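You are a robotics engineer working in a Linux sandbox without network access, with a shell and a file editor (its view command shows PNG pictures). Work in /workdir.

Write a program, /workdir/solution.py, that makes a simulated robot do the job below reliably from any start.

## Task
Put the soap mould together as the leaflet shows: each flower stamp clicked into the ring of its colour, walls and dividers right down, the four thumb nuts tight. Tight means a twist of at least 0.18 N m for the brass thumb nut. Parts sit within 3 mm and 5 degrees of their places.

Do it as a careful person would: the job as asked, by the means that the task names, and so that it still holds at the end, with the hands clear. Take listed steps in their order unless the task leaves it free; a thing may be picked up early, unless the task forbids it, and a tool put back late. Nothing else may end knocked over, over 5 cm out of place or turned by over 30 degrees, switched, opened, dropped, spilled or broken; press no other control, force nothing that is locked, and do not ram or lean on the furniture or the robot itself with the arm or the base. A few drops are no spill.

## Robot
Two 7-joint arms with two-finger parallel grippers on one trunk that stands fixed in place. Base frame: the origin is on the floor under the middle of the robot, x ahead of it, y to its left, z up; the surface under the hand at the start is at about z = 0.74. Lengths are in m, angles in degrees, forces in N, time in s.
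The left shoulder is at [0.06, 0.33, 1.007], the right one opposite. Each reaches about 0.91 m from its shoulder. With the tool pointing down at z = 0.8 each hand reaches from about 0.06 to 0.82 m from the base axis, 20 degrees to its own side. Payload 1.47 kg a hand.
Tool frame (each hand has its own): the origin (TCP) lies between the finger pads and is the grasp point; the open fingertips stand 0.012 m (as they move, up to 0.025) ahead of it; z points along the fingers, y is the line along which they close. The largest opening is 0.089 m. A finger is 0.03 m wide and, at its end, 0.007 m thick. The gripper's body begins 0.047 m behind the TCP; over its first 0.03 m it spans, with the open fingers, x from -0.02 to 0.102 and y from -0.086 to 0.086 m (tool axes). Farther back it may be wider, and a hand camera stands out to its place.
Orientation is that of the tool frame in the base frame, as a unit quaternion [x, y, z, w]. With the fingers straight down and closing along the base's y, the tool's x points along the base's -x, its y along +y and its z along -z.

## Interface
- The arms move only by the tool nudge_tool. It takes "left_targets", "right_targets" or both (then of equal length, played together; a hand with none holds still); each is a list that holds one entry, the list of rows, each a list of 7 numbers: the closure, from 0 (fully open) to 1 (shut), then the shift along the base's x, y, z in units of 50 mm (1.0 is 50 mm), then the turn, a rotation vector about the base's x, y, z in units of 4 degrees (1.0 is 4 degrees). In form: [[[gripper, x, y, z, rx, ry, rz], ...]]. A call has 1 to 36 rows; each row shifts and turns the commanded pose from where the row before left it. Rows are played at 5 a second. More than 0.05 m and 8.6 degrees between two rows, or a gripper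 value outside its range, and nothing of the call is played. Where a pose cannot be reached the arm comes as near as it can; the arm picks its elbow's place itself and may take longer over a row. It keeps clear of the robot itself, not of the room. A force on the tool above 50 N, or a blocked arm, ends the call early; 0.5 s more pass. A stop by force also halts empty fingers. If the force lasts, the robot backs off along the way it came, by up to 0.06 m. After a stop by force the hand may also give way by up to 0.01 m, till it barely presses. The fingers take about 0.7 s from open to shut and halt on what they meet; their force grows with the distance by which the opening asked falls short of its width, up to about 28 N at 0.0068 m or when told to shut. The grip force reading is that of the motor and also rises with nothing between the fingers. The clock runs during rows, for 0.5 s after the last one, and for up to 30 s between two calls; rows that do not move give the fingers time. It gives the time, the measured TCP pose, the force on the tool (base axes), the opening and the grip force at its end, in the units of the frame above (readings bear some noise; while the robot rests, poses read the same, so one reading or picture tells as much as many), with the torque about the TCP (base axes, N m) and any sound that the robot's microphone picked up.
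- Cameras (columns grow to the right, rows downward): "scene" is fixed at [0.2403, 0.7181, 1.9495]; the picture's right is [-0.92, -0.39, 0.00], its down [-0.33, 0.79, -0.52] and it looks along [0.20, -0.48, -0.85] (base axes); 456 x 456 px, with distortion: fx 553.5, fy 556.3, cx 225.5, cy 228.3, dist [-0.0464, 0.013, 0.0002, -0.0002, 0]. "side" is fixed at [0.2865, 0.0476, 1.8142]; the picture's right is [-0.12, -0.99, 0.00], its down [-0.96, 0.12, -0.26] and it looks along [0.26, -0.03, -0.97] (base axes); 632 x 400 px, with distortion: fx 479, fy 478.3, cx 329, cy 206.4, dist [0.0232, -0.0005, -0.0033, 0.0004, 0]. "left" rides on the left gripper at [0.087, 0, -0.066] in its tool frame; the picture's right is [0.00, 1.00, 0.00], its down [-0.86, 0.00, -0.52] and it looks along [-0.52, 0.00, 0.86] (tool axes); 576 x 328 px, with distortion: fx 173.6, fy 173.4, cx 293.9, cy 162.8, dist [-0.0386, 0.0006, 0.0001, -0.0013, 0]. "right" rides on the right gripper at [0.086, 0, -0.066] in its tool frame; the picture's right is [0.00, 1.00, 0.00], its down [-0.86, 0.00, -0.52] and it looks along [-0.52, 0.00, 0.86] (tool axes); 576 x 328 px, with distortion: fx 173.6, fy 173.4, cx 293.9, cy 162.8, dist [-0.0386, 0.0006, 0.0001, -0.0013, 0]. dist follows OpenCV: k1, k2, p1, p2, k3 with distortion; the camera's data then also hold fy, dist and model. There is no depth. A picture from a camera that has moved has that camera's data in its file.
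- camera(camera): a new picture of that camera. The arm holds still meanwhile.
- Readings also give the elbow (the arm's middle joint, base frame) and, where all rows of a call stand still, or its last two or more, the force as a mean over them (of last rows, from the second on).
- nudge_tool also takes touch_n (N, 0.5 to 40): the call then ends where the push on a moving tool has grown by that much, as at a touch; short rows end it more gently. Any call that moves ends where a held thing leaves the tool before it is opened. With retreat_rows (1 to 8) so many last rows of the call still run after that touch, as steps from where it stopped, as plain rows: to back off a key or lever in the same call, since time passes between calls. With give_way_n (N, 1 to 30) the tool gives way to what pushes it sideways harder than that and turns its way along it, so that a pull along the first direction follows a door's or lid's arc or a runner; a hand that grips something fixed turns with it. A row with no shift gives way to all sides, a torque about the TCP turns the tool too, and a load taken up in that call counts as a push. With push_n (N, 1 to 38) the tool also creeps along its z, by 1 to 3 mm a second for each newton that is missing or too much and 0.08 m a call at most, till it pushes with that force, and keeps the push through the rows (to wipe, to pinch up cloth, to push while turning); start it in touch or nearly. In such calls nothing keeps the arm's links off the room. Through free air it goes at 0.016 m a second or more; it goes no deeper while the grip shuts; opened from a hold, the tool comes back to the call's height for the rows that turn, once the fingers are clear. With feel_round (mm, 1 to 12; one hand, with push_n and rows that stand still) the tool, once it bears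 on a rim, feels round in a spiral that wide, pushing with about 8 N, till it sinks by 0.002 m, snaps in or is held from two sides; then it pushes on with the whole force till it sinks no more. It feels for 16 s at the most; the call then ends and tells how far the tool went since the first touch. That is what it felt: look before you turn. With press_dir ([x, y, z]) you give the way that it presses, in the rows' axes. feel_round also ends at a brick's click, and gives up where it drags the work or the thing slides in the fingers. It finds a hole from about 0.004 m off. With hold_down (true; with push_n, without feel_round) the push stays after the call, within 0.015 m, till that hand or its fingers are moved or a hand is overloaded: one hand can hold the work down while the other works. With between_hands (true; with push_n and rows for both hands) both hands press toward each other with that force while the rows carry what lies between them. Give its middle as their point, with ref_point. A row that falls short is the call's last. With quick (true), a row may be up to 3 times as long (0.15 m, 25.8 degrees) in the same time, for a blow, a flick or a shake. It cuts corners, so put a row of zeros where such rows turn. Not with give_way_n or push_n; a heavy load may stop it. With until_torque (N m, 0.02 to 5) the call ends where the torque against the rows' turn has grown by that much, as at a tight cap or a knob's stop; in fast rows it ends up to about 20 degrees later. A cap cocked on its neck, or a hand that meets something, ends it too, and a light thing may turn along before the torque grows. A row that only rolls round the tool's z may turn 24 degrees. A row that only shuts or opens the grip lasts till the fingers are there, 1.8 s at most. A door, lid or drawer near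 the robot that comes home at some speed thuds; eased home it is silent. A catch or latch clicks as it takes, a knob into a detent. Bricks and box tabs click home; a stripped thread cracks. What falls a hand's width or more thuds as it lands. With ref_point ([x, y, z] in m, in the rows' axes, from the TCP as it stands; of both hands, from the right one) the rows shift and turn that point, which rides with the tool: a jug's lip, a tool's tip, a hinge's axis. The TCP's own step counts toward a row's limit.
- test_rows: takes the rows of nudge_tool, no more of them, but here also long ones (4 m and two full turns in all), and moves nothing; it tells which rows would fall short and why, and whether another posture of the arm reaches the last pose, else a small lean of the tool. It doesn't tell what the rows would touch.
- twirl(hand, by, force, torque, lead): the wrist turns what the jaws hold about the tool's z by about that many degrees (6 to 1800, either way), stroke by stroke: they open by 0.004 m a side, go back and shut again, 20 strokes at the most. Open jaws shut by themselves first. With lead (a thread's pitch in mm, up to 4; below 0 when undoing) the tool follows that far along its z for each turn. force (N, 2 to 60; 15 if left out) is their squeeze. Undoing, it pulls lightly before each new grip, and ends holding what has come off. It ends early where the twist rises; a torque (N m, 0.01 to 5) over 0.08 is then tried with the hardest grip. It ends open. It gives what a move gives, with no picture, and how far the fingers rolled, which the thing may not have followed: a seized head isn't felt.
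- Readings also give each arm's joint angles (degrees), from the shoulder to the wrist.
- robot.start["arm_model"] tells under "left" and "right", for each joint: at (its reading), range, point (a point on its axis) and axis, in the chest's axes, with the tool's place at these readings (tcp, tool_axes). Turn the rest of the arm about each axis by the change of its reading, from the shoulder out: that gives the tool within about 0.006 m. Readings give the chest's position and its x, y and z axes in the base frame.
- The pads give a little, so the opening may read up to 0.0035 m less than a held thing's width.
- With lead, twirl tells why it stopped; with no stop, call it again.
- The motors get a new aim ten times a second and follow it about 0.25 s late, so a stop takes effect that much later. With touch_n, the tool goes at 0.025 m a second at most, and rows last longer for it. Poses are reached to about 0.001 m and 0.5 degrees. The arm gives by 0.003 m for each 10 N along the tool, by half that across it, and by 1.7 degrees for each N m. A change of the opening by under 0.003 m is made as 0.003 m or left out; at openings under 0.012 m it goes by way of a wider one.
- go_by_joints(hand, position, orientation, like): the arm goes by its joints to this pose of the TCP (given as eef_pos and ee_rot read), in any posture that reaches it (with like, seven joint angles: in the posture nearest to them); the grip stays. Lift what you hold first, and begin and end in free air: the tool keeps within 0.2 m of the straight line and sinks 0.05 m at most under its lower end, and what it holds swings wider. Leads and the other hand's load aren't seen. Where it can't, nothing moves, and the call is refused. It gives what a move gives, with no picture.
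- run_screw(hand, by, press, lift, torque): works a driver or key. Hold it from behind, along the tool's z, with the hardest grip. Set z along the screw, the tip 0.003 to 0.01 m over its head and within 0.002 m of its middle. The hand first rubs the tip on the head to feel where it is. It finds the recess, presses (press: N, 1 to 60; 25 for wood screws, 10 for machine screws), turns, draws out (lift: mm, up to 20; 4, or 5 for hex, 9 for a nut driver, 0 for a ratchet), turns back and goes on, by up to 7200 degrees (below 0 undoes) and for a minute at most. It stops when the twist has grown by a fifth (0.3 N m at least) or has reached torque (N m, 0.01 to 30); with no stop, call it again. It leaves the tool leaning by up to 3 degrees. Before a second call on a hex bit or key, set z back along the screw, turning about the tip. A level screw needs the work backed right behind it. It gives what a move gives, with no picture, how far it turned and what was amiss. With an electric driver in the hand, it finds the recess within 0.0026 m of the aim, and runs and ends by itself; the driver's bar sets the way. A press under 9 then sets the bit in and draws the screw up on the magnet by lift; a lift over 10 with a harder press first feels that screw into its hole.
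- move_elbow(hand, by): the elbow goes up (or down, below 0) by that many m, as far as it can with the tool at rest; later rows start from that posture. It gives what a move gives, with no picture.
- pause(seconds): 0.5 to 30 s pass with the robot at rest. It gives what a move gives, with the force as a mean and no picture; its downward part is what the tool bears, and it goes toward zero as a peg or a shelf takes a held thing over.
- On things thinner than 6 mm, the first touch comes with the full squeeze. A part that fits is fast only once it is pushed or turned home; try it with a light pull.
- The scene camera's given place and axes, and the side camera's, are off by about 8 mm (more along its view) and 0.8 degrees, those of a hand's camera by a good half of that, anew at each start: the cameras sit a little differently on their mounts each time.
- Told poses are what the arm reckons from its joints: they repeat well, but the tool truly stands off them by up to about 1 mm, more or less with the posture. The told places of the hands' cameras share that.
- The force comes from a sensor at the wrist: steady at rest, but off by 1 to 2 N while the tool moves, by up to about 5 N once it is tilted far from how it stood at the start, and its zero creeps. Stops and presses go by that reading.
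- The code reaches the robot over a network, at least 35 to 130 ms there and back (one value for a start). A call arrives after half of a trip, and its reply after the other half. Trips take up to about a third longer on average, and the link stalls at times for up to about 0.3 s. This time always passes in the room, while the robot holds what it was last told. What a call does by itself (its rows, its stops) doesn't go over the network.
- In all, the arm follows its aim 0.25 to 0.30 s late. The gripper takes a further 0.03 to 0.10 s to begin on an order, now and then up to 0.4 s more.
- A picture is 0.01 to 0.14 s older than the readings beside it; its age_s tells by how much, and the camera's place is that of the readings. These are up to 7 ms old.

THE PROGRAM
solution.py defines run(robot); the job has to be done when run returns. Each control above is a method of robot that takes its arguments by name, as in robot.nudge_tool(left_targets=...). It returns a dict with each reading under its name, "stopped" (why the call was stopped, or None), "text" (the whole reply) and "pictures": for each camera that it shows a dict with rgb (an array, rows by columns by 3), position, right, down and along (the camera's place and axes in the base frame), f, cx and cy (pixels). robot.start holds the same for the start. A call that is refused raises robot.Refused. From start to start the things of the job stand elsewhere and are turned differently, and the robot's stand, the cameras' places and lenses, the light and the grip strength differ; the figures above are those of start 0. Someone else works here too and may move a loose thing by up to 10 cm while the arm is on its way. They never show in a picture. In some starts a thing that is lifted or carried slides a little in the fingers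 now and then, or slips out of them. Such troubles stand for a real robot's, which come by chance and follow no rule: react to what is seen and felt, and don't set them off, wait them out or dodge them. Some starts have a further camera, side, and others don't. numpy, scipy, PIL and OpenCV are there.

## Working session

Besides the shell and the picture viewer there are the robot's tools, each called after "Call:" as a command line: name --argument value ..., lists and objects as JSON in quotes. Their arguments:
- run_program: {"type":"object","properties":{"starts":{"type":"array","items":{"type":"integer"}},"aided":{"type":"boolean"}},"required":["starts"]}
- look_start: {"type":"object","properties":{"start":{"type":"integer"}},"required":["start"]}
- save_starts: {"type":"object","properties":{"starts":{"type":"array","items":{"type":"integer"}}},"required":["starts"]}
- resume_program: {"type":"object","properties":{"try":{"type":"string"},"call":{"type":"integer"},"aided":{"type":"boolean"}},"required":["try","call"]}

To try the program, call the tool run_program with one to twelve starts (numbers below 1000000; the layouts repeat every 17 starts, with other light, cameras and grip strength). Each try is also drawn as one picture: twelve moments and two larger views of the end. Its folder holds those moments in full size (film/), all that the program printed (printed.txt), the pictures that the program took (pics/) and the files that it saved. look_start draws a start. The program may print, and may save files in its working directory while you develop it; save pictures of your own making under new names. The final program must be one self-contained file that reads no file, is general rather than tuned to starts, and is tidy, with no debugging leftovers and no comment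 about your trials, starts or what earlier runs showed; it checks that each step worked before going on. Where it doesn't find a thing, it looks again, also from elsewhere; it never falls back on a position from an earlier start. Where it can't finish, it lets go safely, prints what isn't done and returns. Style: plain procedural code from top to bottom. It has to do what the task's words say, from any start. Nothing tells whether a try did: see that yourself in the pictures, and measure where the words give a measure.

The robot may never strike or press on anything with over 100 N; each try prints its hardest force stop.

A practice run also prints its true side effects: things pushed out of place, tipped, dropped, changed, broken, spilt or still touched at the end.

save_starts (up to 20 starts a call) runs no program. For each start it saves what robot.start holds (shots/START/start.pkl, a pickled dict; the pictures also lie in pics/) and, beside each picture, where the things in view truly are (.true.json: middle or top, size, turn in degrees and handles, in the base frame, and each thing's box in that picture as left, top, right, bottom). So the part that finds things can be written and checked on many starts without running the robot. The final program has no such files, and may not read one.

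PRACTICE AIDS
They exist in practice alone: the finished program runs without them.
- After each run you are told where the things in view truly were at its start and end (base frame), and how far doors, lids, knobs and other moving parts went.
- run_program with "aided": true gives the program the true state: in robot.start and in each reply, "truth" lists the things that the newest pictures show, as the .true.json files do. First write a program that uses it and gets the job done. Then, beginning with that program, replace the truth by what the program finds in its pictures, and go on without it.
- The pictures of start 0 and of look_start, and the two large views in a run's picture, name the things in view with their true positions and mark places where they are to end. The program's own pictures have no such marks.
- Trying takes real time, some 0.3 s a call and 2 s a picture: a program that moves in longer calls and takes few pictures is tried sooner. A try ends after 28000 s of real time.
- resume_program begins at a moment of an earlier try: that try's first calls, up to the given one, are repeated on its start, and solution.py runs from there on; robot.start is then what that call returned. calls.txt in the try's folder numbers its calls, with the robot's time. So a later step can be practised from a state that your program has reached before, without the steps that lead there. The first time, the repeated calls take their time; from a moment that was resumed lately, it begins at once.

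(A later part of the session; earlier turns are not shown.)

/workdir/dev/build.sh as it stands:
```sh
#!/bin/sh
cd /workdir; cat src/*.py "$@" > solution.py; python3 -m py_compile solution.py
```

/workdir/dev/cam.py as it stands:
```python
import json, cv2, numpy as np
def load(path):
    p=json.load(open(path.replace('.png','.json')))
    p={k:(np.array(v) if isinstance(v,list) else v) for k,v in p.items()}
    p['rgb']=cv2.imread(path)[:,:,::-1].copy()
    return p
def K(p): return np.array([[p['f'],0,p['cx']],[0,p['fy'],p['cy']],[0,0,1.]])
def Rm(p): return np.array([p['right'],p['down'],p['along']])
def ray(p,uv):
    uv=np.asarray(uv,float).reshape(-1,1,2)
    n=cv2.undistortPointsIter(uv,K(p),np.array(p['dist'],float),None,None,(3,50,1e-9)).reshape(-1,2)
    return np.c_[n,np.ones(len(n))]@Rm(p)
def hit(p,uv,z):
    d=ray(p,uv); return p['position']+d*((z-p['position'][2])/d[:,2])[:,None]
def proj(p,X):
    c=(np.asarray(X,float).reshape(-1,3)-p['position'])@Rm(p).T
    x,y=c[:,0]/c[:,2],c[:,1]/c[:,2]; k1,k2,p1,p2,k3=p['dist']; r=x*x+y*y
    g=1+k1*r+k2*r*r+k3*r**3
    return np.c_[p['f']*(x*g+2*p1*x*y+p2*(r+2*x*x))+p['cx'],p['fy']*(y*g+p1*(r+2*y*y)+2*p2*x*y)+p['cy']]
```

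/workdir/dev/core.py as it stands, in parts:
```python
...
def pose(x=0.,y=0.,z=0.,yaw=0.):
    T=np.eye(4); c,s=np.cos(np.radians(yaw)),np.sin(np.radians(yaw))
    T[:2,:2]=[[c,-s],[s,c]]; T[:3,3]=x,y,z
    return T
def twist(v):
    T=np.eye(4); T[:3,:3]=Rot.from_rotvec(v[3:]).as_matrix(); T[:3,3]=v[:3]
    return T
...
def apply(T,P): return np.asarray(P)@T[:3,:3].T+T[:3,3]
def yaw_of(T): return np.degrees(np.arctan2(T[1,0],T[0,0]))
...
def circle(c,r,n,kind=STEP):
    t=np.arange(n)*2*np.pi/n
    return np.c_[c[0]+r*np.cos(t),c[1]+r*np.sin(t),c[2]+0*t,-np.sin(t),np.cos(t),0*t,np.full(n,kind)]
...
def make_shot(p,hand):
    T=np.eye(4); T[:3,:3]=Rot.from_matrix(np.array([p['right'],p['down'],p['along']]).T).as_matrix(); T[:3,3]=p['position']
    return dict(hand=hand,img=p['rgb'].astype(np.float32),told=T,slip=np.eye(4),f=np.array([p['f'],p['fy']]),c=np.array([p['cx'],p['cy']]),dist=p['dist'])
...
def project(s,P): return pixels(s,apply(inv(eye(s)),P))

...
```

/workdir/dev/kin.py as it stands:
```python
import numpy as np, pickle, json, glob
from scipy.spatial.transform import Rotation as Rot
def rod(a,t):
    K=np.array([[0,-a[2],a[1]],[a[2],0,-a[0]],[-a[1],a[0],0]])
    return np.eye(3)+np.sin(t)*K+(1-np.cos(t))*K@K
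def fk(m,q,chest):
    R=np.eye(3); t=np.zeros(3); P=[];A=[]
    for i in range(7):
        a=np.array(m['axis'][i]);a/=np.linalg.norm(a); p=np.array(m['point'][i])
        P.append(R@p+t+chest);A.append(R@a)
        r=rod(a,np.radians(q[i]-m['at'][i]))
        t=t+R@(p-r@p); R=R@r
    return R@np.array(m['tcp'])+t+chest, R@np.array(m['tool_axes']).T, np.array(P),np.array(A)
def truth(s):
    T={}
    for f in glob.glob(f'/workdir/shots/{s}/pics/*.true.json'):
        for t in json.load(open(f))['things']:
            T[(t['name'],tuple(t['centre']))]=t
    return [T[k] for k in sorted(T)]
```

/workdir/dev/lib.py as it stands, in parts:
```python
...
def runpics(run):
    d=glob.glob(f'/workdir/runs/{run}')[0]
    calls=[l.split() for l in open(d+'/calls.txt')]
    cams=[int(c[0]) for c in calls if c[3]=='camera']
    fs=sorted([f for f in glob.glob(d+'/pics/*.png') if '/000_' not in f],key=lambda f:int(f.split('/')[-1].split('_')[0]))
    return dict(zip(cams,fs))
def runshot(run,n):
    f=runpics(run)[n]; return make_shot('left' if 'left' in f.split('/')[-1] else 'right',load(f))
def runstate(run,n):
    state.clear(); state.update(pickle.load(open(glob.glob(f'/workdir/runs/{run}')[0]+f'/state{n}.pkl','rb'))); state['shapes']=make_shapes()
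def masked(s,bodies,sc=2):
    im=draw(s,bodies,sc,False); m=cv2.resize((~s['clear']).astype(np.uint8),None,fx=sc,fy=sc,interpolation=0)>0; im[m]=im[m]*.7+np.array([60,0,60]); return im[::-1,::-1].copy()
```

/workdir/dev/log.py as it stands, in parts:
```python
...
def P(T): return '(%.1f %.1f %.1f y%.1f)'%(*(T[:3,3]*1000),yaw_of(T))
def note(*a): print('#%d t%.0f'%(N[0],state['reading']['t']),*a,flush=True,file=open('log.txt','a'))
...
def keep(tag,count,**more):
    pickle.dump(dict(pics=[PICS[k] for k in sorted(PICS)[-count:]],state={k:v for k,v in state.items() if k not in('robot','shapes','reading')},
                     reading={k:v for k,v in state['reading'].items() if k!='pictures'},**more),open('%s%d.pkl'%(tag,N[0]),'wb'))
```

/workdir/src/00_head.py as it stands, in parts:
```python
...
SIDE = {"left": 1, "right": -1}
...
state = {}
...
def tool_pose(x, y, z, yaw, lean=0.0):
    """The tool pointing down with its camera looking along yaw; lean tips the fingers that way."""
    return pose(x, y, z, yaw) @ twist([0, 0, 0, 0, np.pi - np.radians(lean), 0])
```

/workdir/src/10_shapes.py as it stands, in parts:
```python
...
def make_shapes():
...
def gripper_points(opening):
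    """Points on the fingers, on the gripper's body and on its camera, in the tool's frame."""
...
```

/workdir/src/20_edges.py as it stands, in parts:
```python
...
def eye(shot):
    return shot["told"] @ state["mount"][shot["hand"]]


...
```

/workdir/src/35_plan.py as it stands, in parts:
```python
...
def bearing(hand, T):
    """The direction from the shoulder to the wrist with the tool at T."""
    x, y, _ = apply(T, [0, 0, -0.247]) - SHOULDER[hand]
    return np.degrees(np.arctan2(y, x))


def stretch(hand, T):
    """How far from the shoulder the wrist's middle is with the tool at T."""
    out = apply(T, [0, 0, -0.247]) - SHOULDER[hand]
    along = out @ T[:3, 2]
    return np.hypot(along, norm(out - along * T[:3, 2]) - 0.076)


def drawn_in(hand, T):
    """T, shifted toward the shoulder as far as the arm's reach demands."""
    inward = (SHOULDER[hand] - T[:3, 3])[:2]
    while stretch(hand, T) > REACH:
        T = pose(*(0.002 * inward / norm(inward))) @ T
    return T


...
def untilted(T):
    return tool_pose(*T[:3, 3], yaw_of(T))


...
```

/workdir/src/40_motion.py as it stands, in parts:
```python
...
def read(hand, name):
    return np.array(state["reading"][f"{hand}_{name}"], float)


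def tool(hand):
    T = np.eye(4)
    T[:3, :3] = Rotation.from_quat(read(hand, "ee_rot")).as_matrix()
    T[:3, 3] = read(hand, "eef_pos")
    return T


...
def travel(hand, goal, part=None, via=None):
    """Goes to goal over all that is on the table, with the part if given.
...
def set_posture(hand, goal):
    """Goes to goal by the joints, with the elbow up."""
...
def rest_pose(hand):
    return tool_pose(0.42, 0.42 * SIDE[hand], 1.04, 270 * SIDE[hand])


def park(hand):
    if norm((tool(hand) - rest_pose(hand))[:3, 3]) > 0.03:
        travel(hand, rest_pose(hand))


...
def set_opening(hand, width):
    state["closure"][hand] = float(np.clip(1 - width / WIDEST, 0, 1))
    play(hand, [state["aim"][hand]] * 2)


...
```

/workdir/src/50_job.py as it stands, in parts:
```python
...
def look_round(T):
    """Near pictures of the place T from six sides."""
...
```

```bash
cd /workdir && ls runs/021_start121 | head -50; head -c 6000 runs/021_start121/log.txt; grep -c . runs/021_start121/calls.txt; head -c 1500 runs/021_start121/calls.txt
```

```text
calls.txt
drop116.pkl
drop154.pkl
drop198.pkl
drop228.pkl
drop251.pkl
drop300.pkl
drop322.pkl
drop65.pkl
drop88.pkl
film
film.png
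log.txt
pics
printed.txt
solution.py
state130.pkl
state138.pkl
state158.pkl
state160.pkl
state175.pkl
state183.pkl
state201.pkl
state203.pkl
state205.pkl
state260.pkl
state262.pkl
state277.pkl
state93.pkl
survey41.pkl
#31 t72 calibrate right 0.88 [-0.4  2.8  0.3 -0.1 -0.4  0.2] (607.7 23.5 760.0 y83.4)
#41 t99 calibrate left 0.87 [ 2.5  2.6 -2.8 -0.  -0.3 -0.4] (607.8 22.6 760.0 y83.3)
#41 t99 survey cpu11 ['green', 'purple', 'orange'] board 608,23,83; side wall 406,270,-92; side wall 356,264,-90; end wall 585,-149,6; end wall 603,-270,158; bar 599,-555,-28; bar 515,-400,25; cross divider 620,279,66; cross divider 673,256,66; long divider 567,301,66; stamp 350,-363,-0; stamp 295,-128,0; stamp 394,-137,0; stamp 484,-281,-0; stamp 287,-312,-0; stamp 391,-208,0; nut 425,4,-0; nut 327,-28,0; nut 368,-498,0; nut 293,-430,0; rack 620,279,66;
#41 t99 == DROP stamp board 0 0
#45 t117    measure stamp [-0.4  0.5 -0.2  0. ] 0.92/39
#47 t120    measure stamp [ 0.1  0.2 -0.1 -0. ] 0.90/83
#65 t159 == DROP stamp table -70 0
#68 t165    measure stamp [ 0.9  0.4 -0.4 -0. ] 0.95/38
#70 t168    measure stamp [ 0.4  0.3 -0.  -0. ] 0.93/84
#88 t208 == DROP stamp edge 0 0
#93 t226    ! nudge_tool (401.2 53.2 928.6 y93.1) o58.0 left hand out of reach, approached as far as the arm can: row 26 (row 26: joint 6, 7 at its end (1 is at the shoulder); short by 0.012 m and 6.0 degrees)
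#93 t226 TROUBLE the left arm did not get to its place (out of reach) ['drop', 'take', 'travel', 'move']
#93 t226 == DROP stamp table -60 0
#97 t237    measure stamp [-1.9  1.6 -0.  -0. ] 0.86/37
#99 t240    measure stamp [ 0.  -0.1  0.3  0. ] 0.88/69
#116 t279 == DROP stamp board -20 0
#121 t291    measure stamp [ 0.1  0.3 -0.1  0. ] 1.00/40
#123 t294    measure stamp [ 0.1 -0.1  0.1  0. ] 1.00/79
#130 t316    ! nudge_tool (575.0 114.7 902.0 y-56.4) o88.8 left hand out of reach, approached as far as the arm can: row 13 (row 13: joint 6 at its end (1 is at the shoulder); short by 0.008 m and 1.0 degrees)
#130 t316 TROUBLE the left arm did not get to its place (out of reach) ['drop', 'look_round', 'travel', 'move']
#130 t316 == DROP stamp table -75 0
#134 t326    measure stamp [-0.1 -0.6  0.  -0. ] 1.00/42
#136 t329    measure stamp [-0.1 -0.1  0.3  0. ] 1.00/74
#138 t336    ! nudge_tool (458.4 -218.6 868.2 y-167.1) o34.0 right hand out of reach, approached as far as the arm can: row 26 (row 26: joint 5 at its end (1 is at the shoulder); short by 0.002 m and 3.0 degrees)
#138 t336 TROUBLE the right arm did not get to its place (out of reach) ['drop', 'travel', 'move']
#139 t338    ! nudge_tool (458.4 -218.3 868.4 y-167.1) o70.0 heard: thud
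#154 t366 == DROP nut table -70 0
#158 t383    ! nudge_tool (421.2 139.7 926.4 y99.2) o50.0 left hand out of reach, approached as far as the arm can: row 25 (row 25: joint 6, 7 at its end (1 is at the shoulder); short by 0.007 m and 4.0 degrees)
#158 t383 TROUBLE the left arm did not get to its place (out of reach) ['drop', 'take', 'travel', 'move']
#158 t383 == DROP nut table -50 0
#160 t385    ! nudge_tool (419.1 138.7 925.3 y98.3) o50.0 left hand out of reach, approached as far as the arm can: row 4 (row 4: joint 6, 7 at its end (1 is at the shoulder); short by 0.013 m and 7.0 degrees)
#160 t385 TROUBLE the left arm did not get to its place (out of reach) ['drop', 'take', 'travel', 'move']
#160 t385 == DROP nut board -30 0
#164 t397    measure nut [-0.   0.2  0.1  0. ] 1.00/42
#166 t400    measure nut [-0.1  0.1  0.1  0. ] 0.93/88
#175 t425    ! nudge_tool (571.8 108.0 906.7 y-58.2) o88.8 left hand out of reach, approached as far as the arm can: row 13 (row 13: joint 6 at its end (1 is at the shoulder); short by 0.019 m and 2.0 degrees)
#175 t425 TROUBLE the left arm did not get to its place (out of reach) ['drop', 'look_round', 'travel', 'move']
#175 t425 == DROP nut table -75 0
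#179 t435    measure nut [ 0.1  0.2  0.1 -0. ] 0.98/41
#181 t438    measure nut [-0.2  0.2  0.1 -0. ] 0.93/88
#183 t444    ! nudge_tool (294.0 -429.8 868.8 y110.0) o26.4 right hand out of reach, approached as far as the arm can: row 21 (row 21: the arm would meet the robot's body; short by 0.0 m and 8.0 degrees)
#183 t444 TROUBLE the right arm did not get to its place (out of reach) ['drop', 'travel', 'move']
#184 t446    ! nudge_tool (294.1 -429.8 868.9 y110.0) o69.6 heard: thud
#198 t472 == DROP long divider here 0 0
#201 t486    ! nudge_tool (516.5 342.2 928.6 y136.6) o26.8 left hand out of reach, approached as far as the arm can: row 21 (row 21: joint 6, 7 at its end (1 is at the shoulder); short by 0.01 m and 8.0 degrees)
#201 t486 TROUBLE the left arm did not get to its place (out of reach) ['drop', 'take', 'travel', 'move']
#201 t486 == DROP cross divider table 0 0
#203 t489    ! nudge_tool (516.1 341.3 927.6 y136.6) o26.8 left hand out of reach, approached as far as the arm can: row 4 (row 4: joint 6, 7 at its end (1 is at the shoulder); short by 0.013 m and 8.0 degrees)
#203 t489 TROUBLE the left arm did not get to its place (out of reach) ['drop', 'take', 'travel', 'move']
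#203 t489 == DROP cross divider here 0 0
#205 t491    ! nudge_tool (515.4 339.8 926.6 y136.0) o26.8 left hand out of reach, approached as far as the arm can: row 4 (row 4: joint 6, 7 at its end (1 is at the shoulder); short by 0.014 m and 7.0 degrees)
#205 t491 TROUBLE the left arm did not get to its place (out of reach) ['drop', 'take', 'travel', 'move']
#205 t491 == DROP end wall table 0 30
#209 t503    measure end wall [0.1 0.7 0.3 0. ] 1.00/118 0.94/113
#211 t506    measure end wall [ 0.  -0.1  0.2 -0. ] 1.00/224 0.94/219
#214 t514    ! nudge_tool (460.9 -139.7 887.1 y125.9) o70.4 heard: thud
#228 t539 == DROP end wall here 0 10
#232 t549    measure end wall [-0.   0.   0.1 -0.1] 1.00/113 0.93/118
#234 t552    measure end wall [-0.  -0.   0.4  0. ] 1.00/216 0.93/222
#237 t559    ! nudge_tool (601.2 -284.0 887.7 y179.5) o70.0 heard: thud
#251 t588 == DROP side wall table 0 35
#256 t602    measure side wall [ 0.5  0.6  0.2 -0.1] 1.00/172 0.84/173
#258 t604    measure side wall [-0.2  0.   0.1 -0. ] 1.00/278 0.80/284
#260 t609    ! nudge_tool (457.6 279.1 889.4 y-92.6) o18.0 left hand out of reach, approached as far as the arm can: row 13 (row 13: joint 6322
1 5.1 s go_by_joints
2 10.0 s go_by_joints
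3 12.8 s nudge_tool
4 12.9 s camera
5 16.6 s nudge_tool
6 16.6 s camera
7 21.1 s nudge_tool
8 21.2 s camera
9 25.1 s nudge_tool
10 25.1 s camera
11 28.4 s nudge_tool
12 28.5 s camera
13 33.5 s nudge_tool
14 36.4 s nudge_tool
15 36.5 s camera
16 40.1 s nudge_tool
17 40.2 s camera
18 44.6 s nudge_tool
19 44.7 s camera
20 48.6 s nudge_tool
21 48.7 s camera
22 52.0 s nudge_tool
23 52.0 s camera
24 57.6 s nudge_tool
25 57.7 s camera
26 61.5 s nudge_tool
27 61.6 s camera
28 67.5 s nudge_tool
29 67.6 s camera
30 71.8 s nudge_tool
31 71.9 s camera
32 77.1 s nudge_tool
33 83.7 s nudge_tool
34 84.7 s nudge_tool
35 84.8 s camera
36 88.6 s nudge_tool
37 88.7 s camera
38 94.6 s nudge_tool
39 94.7 s camera
40 98.9 s nudge_tool
41 99.0 s camera
42 111.7 s nudge_tool
43 113.2 s nudge_tool
44 116.8 s nudge_tool
45 116.9 s camera
46 120.0 s nudge_tool
47 120.0 s camera
48 121.5 s nudge_tool
49 127.6 s nudge_tool
50 129.0 s nudge_tool
51 130.4 s nudge_tool
52 135.0 s nudge_tool
53 136.1 s nudge_tool
54 140.1 s nudge_tool
55 140.2 s camera
56 143.8 s nudge_tool
57 143.9 s camera
58 147.8 s nudge_tool
59 147.9 s camera
60 151.7 s nudge_tool
61 151.8 s camera
62 155.5 s nudge_tool
63 155.6 s camera
64 159.2 s nudge_tool
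65 159.3 s camera
66 160.9 s nudge_tool
67 164.7 s nudge_tool
68 164.8 s camera
69 167.9 s nudge_tool
70 167.9 s camera
71 169.4 s nudge_tool
72 176.2 s nudge_tool
73 177.7 s nudge_tool
74 179.1 s nudge_tool
75 185.1 s nudge_tool
76 186.3 
```

```bash
cd /workdir/dev && cat > t_model.py <<'E'
import pickle,numpy as np
np.set_printoptions(precision=3,suppress=True,linewidth=170)
s=pickle.load(open('/workdir/shots/0/start.pkl','rb'))
for h in ('left','right'):
    m=s['arm_model'][h]
    for k in m: print(h,k,np.array(m[k]).tolist())
E
python3 t_model.py; grep -h "out of reach" ../runs/021_*/log.txt | grep -o "row [0-9]*: .*(1 is\|the arm would.*body" | sed 's/row [0-9]*: //' | sort | uniq -c
```

```text
left at [93.12, -37.13, -66.58, 120.97, -34.42, 78.25, -140.4]
left range [[-175.0, 175.0], [-116.0, 118.0], [-175.0, 175.0], [-3.0, 181.0], [-175.0, 175.0], [-95.0, 178.0], [-175.0, 175.0]]
left point [[0.06, 0.33, 0.0], [0.06, 0.33, 0.0], [0.0696, 0.5066, 0.2336], [0.1168, 0.4874, 0.2462], [0.4131, 0.299, 0.2387], [0.4131, 0.299, 0.2387], [0.4715, 0.2505, 0.1416]]
left axis [[0.0, 0.0, -1.0], [0.9985, -0.0545, 0.0], [-0.0329, -0.6027, -0.7973], [0.4367, 0.7088, -0.5539], [-0.7539, 0.6243, 0.2045], [0.6377, 0.7703, -0.0007], [0.0012, 0.0, 1.0]]
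left slides [False, False, False, False, False, False, False]
left tcp [0.4713, 0.2505, -0.0082]
left tool_axes [[-1.0, 0.0004, 0.0012], [0.0004, 1.0, 0.0], [-0.0012, 0.0, -1.0]]
right at [94.54, -32.89, -63.72, 117.87, -29.97, 79.87, -139.27]
right range [[-175.0, 175.0], [-116.0, 118.0], [-175.0, 175.0], [-3.0, 181.0], [-175.0, 175.0], [-95.0, 178.0], [-175.0, 175.0]]
right point [[0.06, -0.33, 0.0], [0.06, -0.33, 0.0], [0.0726, -0.4886, 0.246], [0.118, -0.4654, 0.2587], [0.4071, -0.2661, 0.2632], [0.4071, -0.2661, 0.2632], [0.4645, -0.217, 0.1659]]
right axis [[0.0, 0.0, 1.0], [-0.9969, -0.0792, 0.0], [0.043, -0.5413, 0.8398], [-0.501, 0.7155, 0.4869], [0.744, 0.6435, -0.1801], [-0.6549, 0.7557, -0.0052], [0.0002, -0.0067, -1.0]]
right slides [False, False, False, False, False, False, False]
right tcp [0.4645, -0.218, 0.0161]
right tool_axes [[-1.0, -0.0032, -0.0002], [-0.0032, 1.0, -0.0067], [0.0002, -0.0067, -1.0]]
      9 joint 1, 6 at its end (1 is
      1 joint 3, 6 at its end (1 is
      1 joint 4 at its end (1 is
      1 joint 4, 5 at its end (1 is
      2 joint 5 at its end (1 is
      2 joint 5, 6 at its end (1 is
     18 joint 6 at its end (1 is
     33 joint 6, 7 at its end (1 is
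      2 the arm would meet the robot's body
```

```bash
cd /workdir && cat > dev/x_joints.py <<'E'


def init(robot):
    state.update({"robot": robot, "reading": robot.start, "shapes": make_shapes(), "bodies": [], "table tint": {},
                  "mount": {hand: np.eye(4) for hand in SIDE}, "closure": {hand: 0.0 for hand in SIDE},
                  "busy": None, "snapped": False, "troubles": 0})
    state["aim"] = {hand: tool(hand) for hand in SIDE}
def look(h):
    T=tool(h); note('   at',h,P(T),'wound %.0f'%((yaw_of(T)-bearing(h,T))%360),'joints',np.rint(read(h,'joint angles')).astype(int),'elbow',read(h,'elbow')*100)
def run(robot):
    init(robot)
    for h in SIDE: set_posture(h,rest_pose(h)); look(h)
    for x,y in ((.6,.03),(.4,.1),(.45,.4),(.62,.06),(.33,.2),(.7,.3),(.6,-.03),(.35,-.45)):
        note('== round',x,y)
        try: look_round(pose(x,y,.76))
        except Trouble: look(state['busy'])
        try: park(state['busy'])
        except Trouble: pass
        look(state['busy'])
E
dev/build.sh dev/log.py dev/x_joints.py
```

```text
(no output)
```

Call:
run_program --starts '[121]' --aided true

```text
start 121: the program ran to its end; ended at 280 s after 78 calls; force stops 0; side effects: none; picture: runs/022_start121/film.png
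truly, at the start (base frame, m): soap mould board middle [0.608, 0.022, 0.783], turned -97.0 degrees; long side wall middle [0.357, 0.264, 0.762], turned -90.0 degrees; blue end wall middle [0.586, -0.149, 0.762], turned 6.0 degrees; wooden clamp bar middle [0.513, -0.396, 0.746], turned -65.0 degrees; long side wall middle [0.407, 0.27, 0.762], turned -92.0 degrees; blue end wall middle [0.603, -0.271, 0.762], turned 158.0 degrees; wooden clamp bar middle [0.601, -0.551, 0.746], turned -118.0 degrees; long divider with two notches middle [0.568, 0.303, 0.77], turned -114.0 degrees; cross divider with one notch middle [0.621, 0.279, 0.77], turned -114.0 degrees; cross divider with one notch middle [0.674, 0.255, 0.77], turned -114.0 degrees; orange flower stamp middle [0.297, -0.128, 0.747], turned 150.0 degrees; orange flower stamp middle [0.35, -0.363, 0.747], turned -66.0 degrees; purple flower stamp middle [0.394, -0.138, 0.747], turned -67.0 degrees; purple flower stamp middle [0.482, -0.28, 0.747], turned -82.0 degrees; green flower stamp middle [0.288, -0.312, 0.747], turned 56.0 degrees; green flower stamp middle [0.391, -0.209, 0.747], turned -106.0 degrees
truly, at the end (base frame, m): soap mould board middle [0.608, 0.022, 0.783], turned -97.0 degrees; long side wall middle [0.357, 0.264, 0.762], turned -90.0 degrees; blue end wall middle [0.586, -0.149, 0.762], turned 6.0 degrees; wooden clamp bar middle [0.513, -0.396, 0.746], turned -65.0 degrees; long side wall middle [0.407, 0.27, 0.762], turned -92.0 degrees; blue end wall middle [0.603, -0.271, 0.762], turned 158.0 degrees; wooden clamp bar middle [0.601, -0.551, 0.746], turned -118.0 degrees; long divider with two notches middle [0.568, 0.303, 0.77], turned -114.0 degrees; cross divider with one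 notch middle [0.621, 0.279, 0.77], turned -114.0 degrees; cross divider with one notch middle [0.674, 0.255, 0.77], turned -114.0 degrees; orange flower stamp middle [0.297, -0.128, 0.747], turned 150.0 degrees; orange flower stamp middle [0.35, -0.363, 0.747], turned -66.0 degrees; purple flower stamp middle [0.394, -0.138, 0.747], turned -67.0 degrees; purple flower stamp middle [0.482, -0.28, 0.747], turned -82.0 degrees; green flower stamp middle [0.288, -0.312, 0.747], turned 56.0 degrees; green flower stamp middle [0.391, -0.209, 0.747], turned -106.0 degrees
```

```bash
cd /workdir && cut -c1-200 runs/022_start121/log.txt
```

```text
#1 t5    at left (419.7 419.7 1040.1 y-90.0) wound 256 joints [-14 -21   0 126   0  75  76] elbow [  0.6  31.6 129.9]
#2 t10    at right (419.7 -419.7 1039.7 y90.0) wound 104 joints [-14 -21   0 126   0  75  76] elbow [  0.5 -31.7 129.9]
#2 t10 == round 0.6 0.03
#4 t15    at left (564.3 90.0 899.9 y-59.0) wound 327 joints [  6  22  22 101 -10  59 153] elbow [ 21.2  29.3 126. ]
#5 t19    at left (634.1 91.0 899.6 y-119.1) wound 263 joints [  2  36  29  82 -18  66  94] elbow [ 26.9  29.9 121.7]
#6 t23    at left (670.1 31.2 900.1 y-179.1) wound 207 joints [  9  52  34  57 -27  78  38] elbow [ 31.1  26.2 115.2]
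#7 t27    at left (636.1 -30.6 899.8 y120.8) wound 153 joints [ 11  56  45  56 -36  81 -13] elbow [ 31.2  24.6 114.2]
#8 t31    at left (566.0 -31.3 899.8 y61.1) wound 97 joints [ -4  48  60  81 -42  74 -61] elbow [ 29.9  30.1 118.1]
#9 t35    at left (530.1 28.4 899.9 y0.8) wound 34 joints [ -24   47   75   99  -48   73 -116] elbow [ 28.5  37.4 119.7]
#12 t45    at left (420.2 420.4 1040.2 y-89.8) wound 256 joints [-143   30  139  125  -20   79   94] elbow [ -0.7  42.4 128.1]
#12 t45 == round 0.4 0.1
#14 t50    at left (368.2 162.9 900.1 y-64.4) wound 324 joints [-126   20  155  147  -10   52  152] elbow [  4.5  38.7 129.9]
#15 t54    at left (440.4 157.9 899.9 y-123.8) wound 260 joints [-112    7  137  134   -6   51   85] elbow [  9.5  33.9 130.2]
#16 t57    at left (469.3 94.5 900.1 y175.8) wound 206 joints [-112   -6  141  123    5   53   22] elbow [ 11.8  27.5 129.4]
#17 t61    at left (431.4 37.3 900.4 y116.1) wound 154 joints [-105   -6  143  123    5   52  -29] elbow [ 11.   26.8 129.4]
#18 t64    at left (360.9 42.1 900.3 y55.8) wound 100 joints [-105    6  150  134   -4   51  -77] elbow [  9.   32.3 130.3]
#19 t68    at left (330.5 105.2 900.2 y-4.0) wound 36 joints [-100   23  141  146  -17   53 -130] elbow [  7.9  41.  129.3]
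#21 t78    at left (421.4 420.1 1040.1 y-90.2) wound 256 joints [-146   28  142  125  -18   78   92] elbow [ -0.7  41.4 128.5]
#21 t78 == round 0.45 0.4
#23 t82    at left (384.4 423.7 899.8 y-19.9) wound 324 joints [-157   26  142  148  -20   54  160] elbow [ -1.1  39.6 128.9]
#24 t86    at left (438.1 468.6 899.4 y-79.7) wound 260 joints [-138   15  120  137  -17   52   93] elbow [  5.1  39.8 129.7]
#25 t90    at left (504.2 445.4 900.0 y-139.8) wound 206 joints [-124   -9  108  125   10   53   18] elbow [ 13.6  30.7 129.4]
#26 t93    at left (516.1 376.3 900.7 y160.1) wound 154 joints [-124   -6  117  125    7   52  -31] elbow [ 12.8  31.2 129.6]
#27 t97    at left (461.8 332.1 900.1 y100.1) wound 100 joints [-121   15  122  137  -16   52  -68] elbow [  7.4  39.3 129.8]
#28 t100    at left (396.4 354.2 899.7 y40.1) wound 36 joints [-124   38  123  147  -36   61 -115] elbow [  0.8  48.6 125.5]
#30 t109    at left (420.0 419.5 1040.0 y-90.0) wound 256 joints [-146   28  142  125  -17   78   92] elbow [ -0.6  41.3 128.5]
#30 t109 == round 0.62 0.06
#32 t114    at left (580.5 118.0 900.3 y-55.7) wound 326 joints [-131  -24  149  100   14   60  137] elbow [ 18.6  22.6 125.6]
#33 t118    at left (650.4 122.8 900.4 y-115.7) wound 264 joints [-138  -37  148   81   20   67   72] elbow [ 23.7  20.7 121.3]
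#34 t122    at left (680.5 65.6 900.3 y-175.6) wound 207 joints [-140  -50  149   60   24   76   17] elbow [ 27.2  18.9 116.1]
#35 t127    at left (659.6 2.2 900.3 y124.5) wound 153 joints [-137  -52  150   54   24   78  -37] elbow [ 26.7  17.1 114.9]
#36 t130    at left (589.2 -3.8 900.4 y64.0) wound 96 joints [-128  -37  152   81   18   67  -94] elbow [ 20.9  17.7 121.4]
#37 t134    at left (549.7 54.6 900.0 y4.4) wound 34 joints [-126  -23  152  101   13   59 -155] elbow [ 17.4  21.6 125.8]
#40 t145    at left (420.1 420.2 1040.5 y-89.8) wound 256 joints [-147   28  142  125  -17   78   92] elbow [ -0.8  41.3 128.5]
#40 t145 == round 0.33 0.2
#42 t149    at left (320.2 257.7 899.8 y-55.8) wound 320 joints [-140   39  156  160  -17   59  154] elbow [ -4.1  44.2 126.4]
#43 t152    at left (359.8 263.4 899.8 y-115.7) wound 257 joints [-127   35  140  153  -26   58   98] elbow [  0.6  45.9 127. ]
#44 t156    at left (399.6 205.0 900.0 y-175.6) wound 205 joints [-102   27  125  144  -27   56   46] elbow [  8.   44.4 128.1]
#45 t160    at left (369.4 142.1 899.4 y124.5) wound 156 joints [-85  32 120 143 -32  59   1] elbow [ 11.7  45.7 127. ]
#46 t163    at left (319.8 136.8 900.8 y64.4) wound 101 joints [-79  47 121 148 -43  68 -44] elbow [ 14.2  51.5 122.5]
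#47 t167    at left (320.1 194.3 899.8 y4.2) wound 32 joints [ -82   67  120  152  -54   83 -102] elbow [ 14.   58.1 114.5]
#50 t177    at left (420.2 419.8 1039.9 y-89.8) wound 256 joints [-147   28  142  125  -17   78   92] elbow [ -0.7  41.2 128.5]
#50 t177 == round 0.7 0.3
#52 t182    at left (641.2 338.7 899.8 y-32.7) wound 326 joints [-150  -30  142   94   20   63  134] elbow [ 23.4  26.8 124. ]
#53 t186    at left (679.8 369.9 900.3 y-92.6) wound 264 joints [-155  -39  140   82   26   68   69] elbow [ 27.   26.9 120.9]
#54 t191    at left (680.0 331.8 900.5 y-152.7) wound 207 joints [-152  -39  141   82   25   68   13] elbow [ 26.5  25.9 121.1]
#55 t195    at left (679.7 262.4 899.1 y147.3) wound 153 joints [-149  -38  145   81   23   68  -39] elbow [ 26.   24.4 121. ]
#56 t200    at left (680.0 230.3 899.9 y87.2) wound 96 joints [-146  -39  144   80   24   68  -97] elbow [ 25.7  23.3 120.8]
#57 t204    at left (637.9 267.8 900.0 y27.5) wound 34 joints [-147  -28  148   95   16   62 -157] elbow [ 22.5  25.8 124.4]
#60 t214    at left (420.5 419.7 1039.7 y-89.8) wound 256 joints [-147   28  142  125  -17   78   92] elbow [ -0.5  41.2 128.6]
#60 t214 == round 0.6 -0.03
#62 t219    at right (563.7 -89.9 900.1 y59.2) wound 34 joints [  7  22  22 102  -9  58 152] elbow [ 21.  -29.3 126.1]
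#63 t223    at right (633.6 -91.8 899.5 y119.0) wound 96 joints [  2  36  28  82 -18  66  94] elbow [ 26.9 -29.8 121.7]
#64 t227    at right (670.2 -31.1 900.3 y179.0) wound 153 joints [  9  52  34  57 -27  78  38] elbow [ 31.1 -26.2 115.2]
#65 t231    at right (636.6 30.4 900.8 y-120.9) wound 207 joints [ 11  56  45  55 -36  81 -13] elbow [ 31.2 -24.5 114.2]
#66 t235    at right (566.0 30.6 900.1 y-61.1) wound 263 joints [ -3  48  58  81 -41  74 -61] elbow [ 29.7 -29.9 118.4]
#67 t239    at right (529.6 -28.4 900.1 y-0.8) wound 327 joints [ -24   47   75   99  -48   73 -117] elbow [ 28.6 -37.4 119.6]
#70 t249    at right (420.0 -420.8 1040.2 y90.0) wound 104 joints [-142   30  138  125  -19   79   94] elbow [ -0.7 -42.6 128.1]
#70 t249 == round 0.35 -0.45
#72 t254    at right (320.4 -459.2 900.9 y7.8) wound 34 joints [-167   39  142  156  -27   60  168] elbow [ -8.3 -39.6 126. ]
#73 t258    at right (323.4 -514.6 899.9 y67.2) wound 102 joints [-153   46  122  150  -42   66  112] elbow [ -9.1 -45.8 122.9]
#74 t262    at right (392.1 -505.3 899.8 y127.4) wound 155 joints [-128   47  109  138  -47   70   62] elbow [ -2.5 -52.  122. ]
#75 t265    at right (420.4 -440.8 899.9 y-172.4) wound 205 joints [-114   55  108  138  -53   75   17] elbow [  1.4 -56.1 118.9]
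#76 t269    at right (376.0 -385.7 899.9 y-112.3) wound 258 joints [-112   68  115  147  -58   85  -30] elbow [  0.4 -59.3 113.6]
#77 t273    at right (320.4 -394.3 900.0 y-52.7) wound 321 joints [-118   86  121  154  -60   99  -87] elbow [ -3.6 -60.8 105.6]
#78 t280    at right (420.5 -420.0 1039.7 y90.2) wound 104 joints [-140   31  137  125  -21   79   95] elbow [ -0.7 -43.2 127.8]
```

```bash
cd /workdir/dev && cat >> lib.py <<'E'
def unpack(f):
    d=pickle.load(open(f,'rb')); state.clear(); state.update(d['state']); state['shapes']=make_shapes(); shots=[]
    for h,p,o,T in d['pics']:
        state['reading']={h+'_opening':o,h+'_eef_pos':T[:3,3],h+'_ee_rot':Rotation.from_matrix(T[:3,:3]).as_quat()}
        shots.append(make_shot(h,dict(p,rgb=cv2.imdecode(p['rgb'],1))))
    state['reading']=d['reading']; return d,shots
E
cat > t7.py <<'E'
from lib import *
run='021_start121'; R=runpics(run); runstate(run,93)
ims=[]
for n in (47,166,211,54):
    s=runshot(run,n); ims.append(masked(s,[],2)[:420,200:900])
cv2.imwrite('v.png',np.vstack([np.hstack(ims[:2]),np.hstack(ims[2:])]))
E
OMP_NUM_THREADS=1 python3 t7.py
```

```text
Traceback (most recent call last):
  File "/workdir/dev/t7.py", line 5, in <module>
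    s=runshot(run,n); ims.append(masked(s,[],2)[:420,200:900])
  File "/workdir/dev/lib.py", line 47, in runshot
    f=runpics(run)[n]; return make_shot('left' if 'left' in f.split('/')[-1] else 'right',load(f))
      ~~~~~~~~~~~~^^^
KeyError: 54
```

View /workdir/dev/v.png

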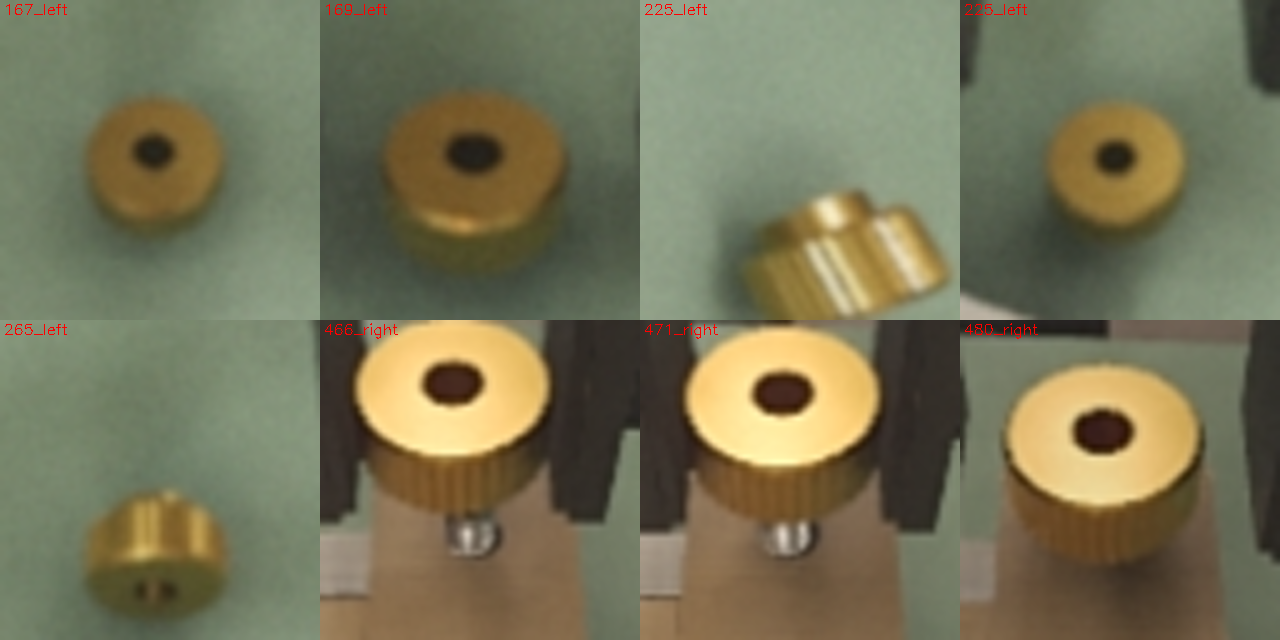

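```bash
cd /workdir/dev && cat > t7.py <<'E'
from lib import *
run='021_start121'; R=runpics(run); runstate(run,93)
d,sh=unpack('/workdir/runs/021_start121/drop65.pkl')
CAM={}
for f in ('drop65','drop228'):
    d,sh=unpack('/workdir/runs/021_start121/%s.pkl'%f); CAM[sh[0]['hand']]=inv(d['pics'][0][3])@sh[0]['told']
ims=[]
for n,o in ((47,.058),(166,.05),(211,.036),(55,.089)):
    s=runshot(run,n); im=masked(s,[],2)[::-1,::-1].copy()
    T=s['told']@inv(CAM[s['hand']])
    for p in project(s,apply(T,gripper_points(o)[:64])): cv2.circle(im,tuple(np.rint(p*2+.5).astype(int)),2,(0,255,255),-1)
    ims.append(im[::-1,::-1][:420,220:920])
cv2.imwrite('v.png',np.vstack([np.hstack(ims[:2]),np.hstack(ims[2:])]))
E
OMP_NUM_THREADS=1 python3 t7.py
```

```text
(no output)
```

View /workdir/dev/v.png

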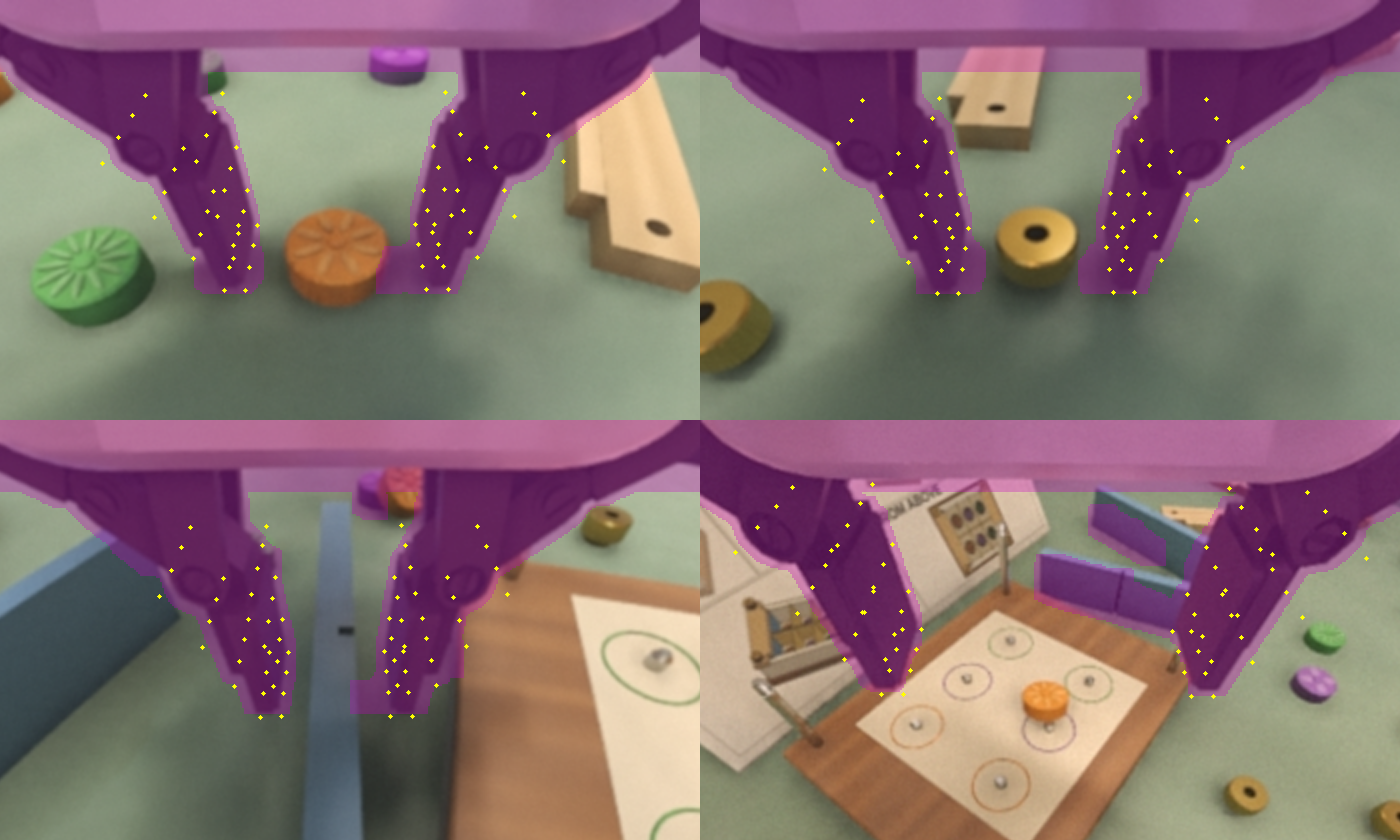

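```bash
cd /workdir && cat > dev/x_common.py <<'E'


def init(robot):
    state.update({"robot": robot, "reading": robot.start, "shapes": make_shapes(), "bodies": [], "table tint": {},
                  "mount": {hand: np.eye(4) for hand in SIDE}, "closure": {hand: 0.0 for hand in SIDE},
                  "busy": None, "snapped": False, "troubles": 0})
    state["aim"] = {hand: tool(hand) for hand in SIDE}
def tell(h,tag=''):
    T=tool(h); note('   at',tag,h,P(T),'wound %.0f'%((yaw_of(T)-bearing(h,T))%360),'s%.3f'%stretch(h,T),'joints',np.rint(read(h,'joint angles')).astype(int),'elbow',read(h,'elbow')*100)
def rolled(T,r): return T@twist([0,0,0,np.radians(r),0,0])
E
cat > dev/x_joints.py <<'E'
def run(robot):
    init(robot)
    state['mount']=pickle.load(open('/workdir/runs/021_start121/state93.pkl','rb'))['mount']
    for h in SIDE: set_posture(h,rest_pose(h))
    set_opening('right',.025); travel('right',tool_pose(.5,0,.9,180))
    travel('left',tool_pose(.5,.12,.9,270,45)); look('left'); keep('finger',1,other=tool('right')); tell('left')
    travel('left',tool_pose(.5,.25,1.0,270,55)); look('left'); keep('finger',1,other=tool('right')); tell('left')
    for h in SIDE: park(h)
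    h='right'
    for x,y in ((.38,-.3),(.5,-.4),(.62,-.3),(.5,0),(.38,-.05)):
      for d,lean in ((270,-70),(235,-70),(305,-70),(90,-70),(125,-70)):
        try:
            T=tool_pose(x,y,.9,0); G=tool_pose(x,y,.88,bearing(h,T)+d,lean)
            travel(h,drawn_in(h,untilted(G))); travel(h,G); tell(h,'L %s %s %s %s'%(x,y,d,lean)); travel(h,drawn_in(h,untilted(G))); tell(h,'      back')
            if read(h,'joint angles')[5]<20: set_posture(h,rest_pose(h))
        except Trouble: tell(h,'FAIL %s %s %s %s'%(x,y,d,lean)); set_posture(h,rest_pose(h))
E
dev/build.sh dev/log.py dev/x_common.py dev/x_joints.py
```

```text
(no output)
```

Call:
run_program --starts '[121]' --aided true

```text
start 121: the program ran to its end; ended at 347 s after 88 calls; force stops 0; side effects: none; picture: runs/023_start121/film.png
truly, at the start (base frame, m): soap mould board middle [0.608, 0.022, 0.783], turned -97.0 degrees; long side wall middle [0.357, 0.264, 0.762], turned -90.0 degrees; blue end wall middle [0.586, -0.149, 0.762], turned 6.0 degrees; wooden clamp bar middle [0.513, -0.396, 0.746], turned -65.0 degrees; long side wall middle [0.407, 0.27, 0.762], turned -92.0 degrees; blue end wall middle [0.603, -0.271, 0.762], turned 158.0 degrees; wooden clamp bar middle [0.601, -0.551, 0.746], turned -118.0 degrees; long divider with two notches middle [0.568, 0.303, 0.77], turned -114.0 degrees; cross divider with one notch middle [0.621, 0.279, 0.77], turned -114.0 degrees; cross divider with one notch middle [0.674, 0.255, 0.77], turned -114.0 degrees; orange flower stamp middle [0.297, -0.128, 0.747], turned 150.0 degrees; orange flower stamp middle [0.35, -0.363, 0.747], turned -66.0 degrees; purple flower stamp middle [0.394, -0.138, 0.747], turned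 -67.0 degrees; purple flower stamp middle [0.482, -0.28, 0.747], turned -82.0 degrees; green flower stamp middle [0.288, -0.312, 0.747], turned 56.0 degrees; green flower stamp middle [0.391, -0.209, 0.747], turned -106.0 degrees
truly, at the end (base frame, m): soap mould board middle [0.608, 0.022, 0.783], turned -97.0 degrees; long side wall middle [0.357, 0.264, 0.762], turned -90.0 degrees; blue end wall middle [0.586, -0.149, 0.762], turned 6.0 degrees; wooden clamp bar middle [0.513, -0.396, 0.746], turned -65.0 degrees; long side wall middle [0.407, 0.27, 0.762], turned -92.0 degrees; blue end wall middle [0.603, -0.271, 0.762], turned 158.0 degrees; wooden clamp bar middle [0.601, -0.551, 0.746], turned -118.0 degrees; long divider with two notches middle [0.568, 0.303, 0.77], turned -114.0 degrees; cross divider with one notch middle [0.621, 0.279, 0.77], turned -114.0 degrees; cross divider with one notch middle [0.674, 0.255, 0.77], turned -114.0 degrees; orange flower stamp middle [0.297, -0.128, 0.747], turned 150.0 degrees; orange flower stamp middle [0.35, -0.363, 0.747], turned -66.0 degrees; purple flower stamp middle [0.394, -0.138, 0.747], turned -67.0 degrees; purple flower stamp middle [0.482, -0.28, 0.747], turned -82.0 degrees; green flower stamp middle [0.288, -0.312, 0.747], turned 56.0 degrees; green flower stamp middle [0.391, -0.209, 0.747], turned -106.0 degrees
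```

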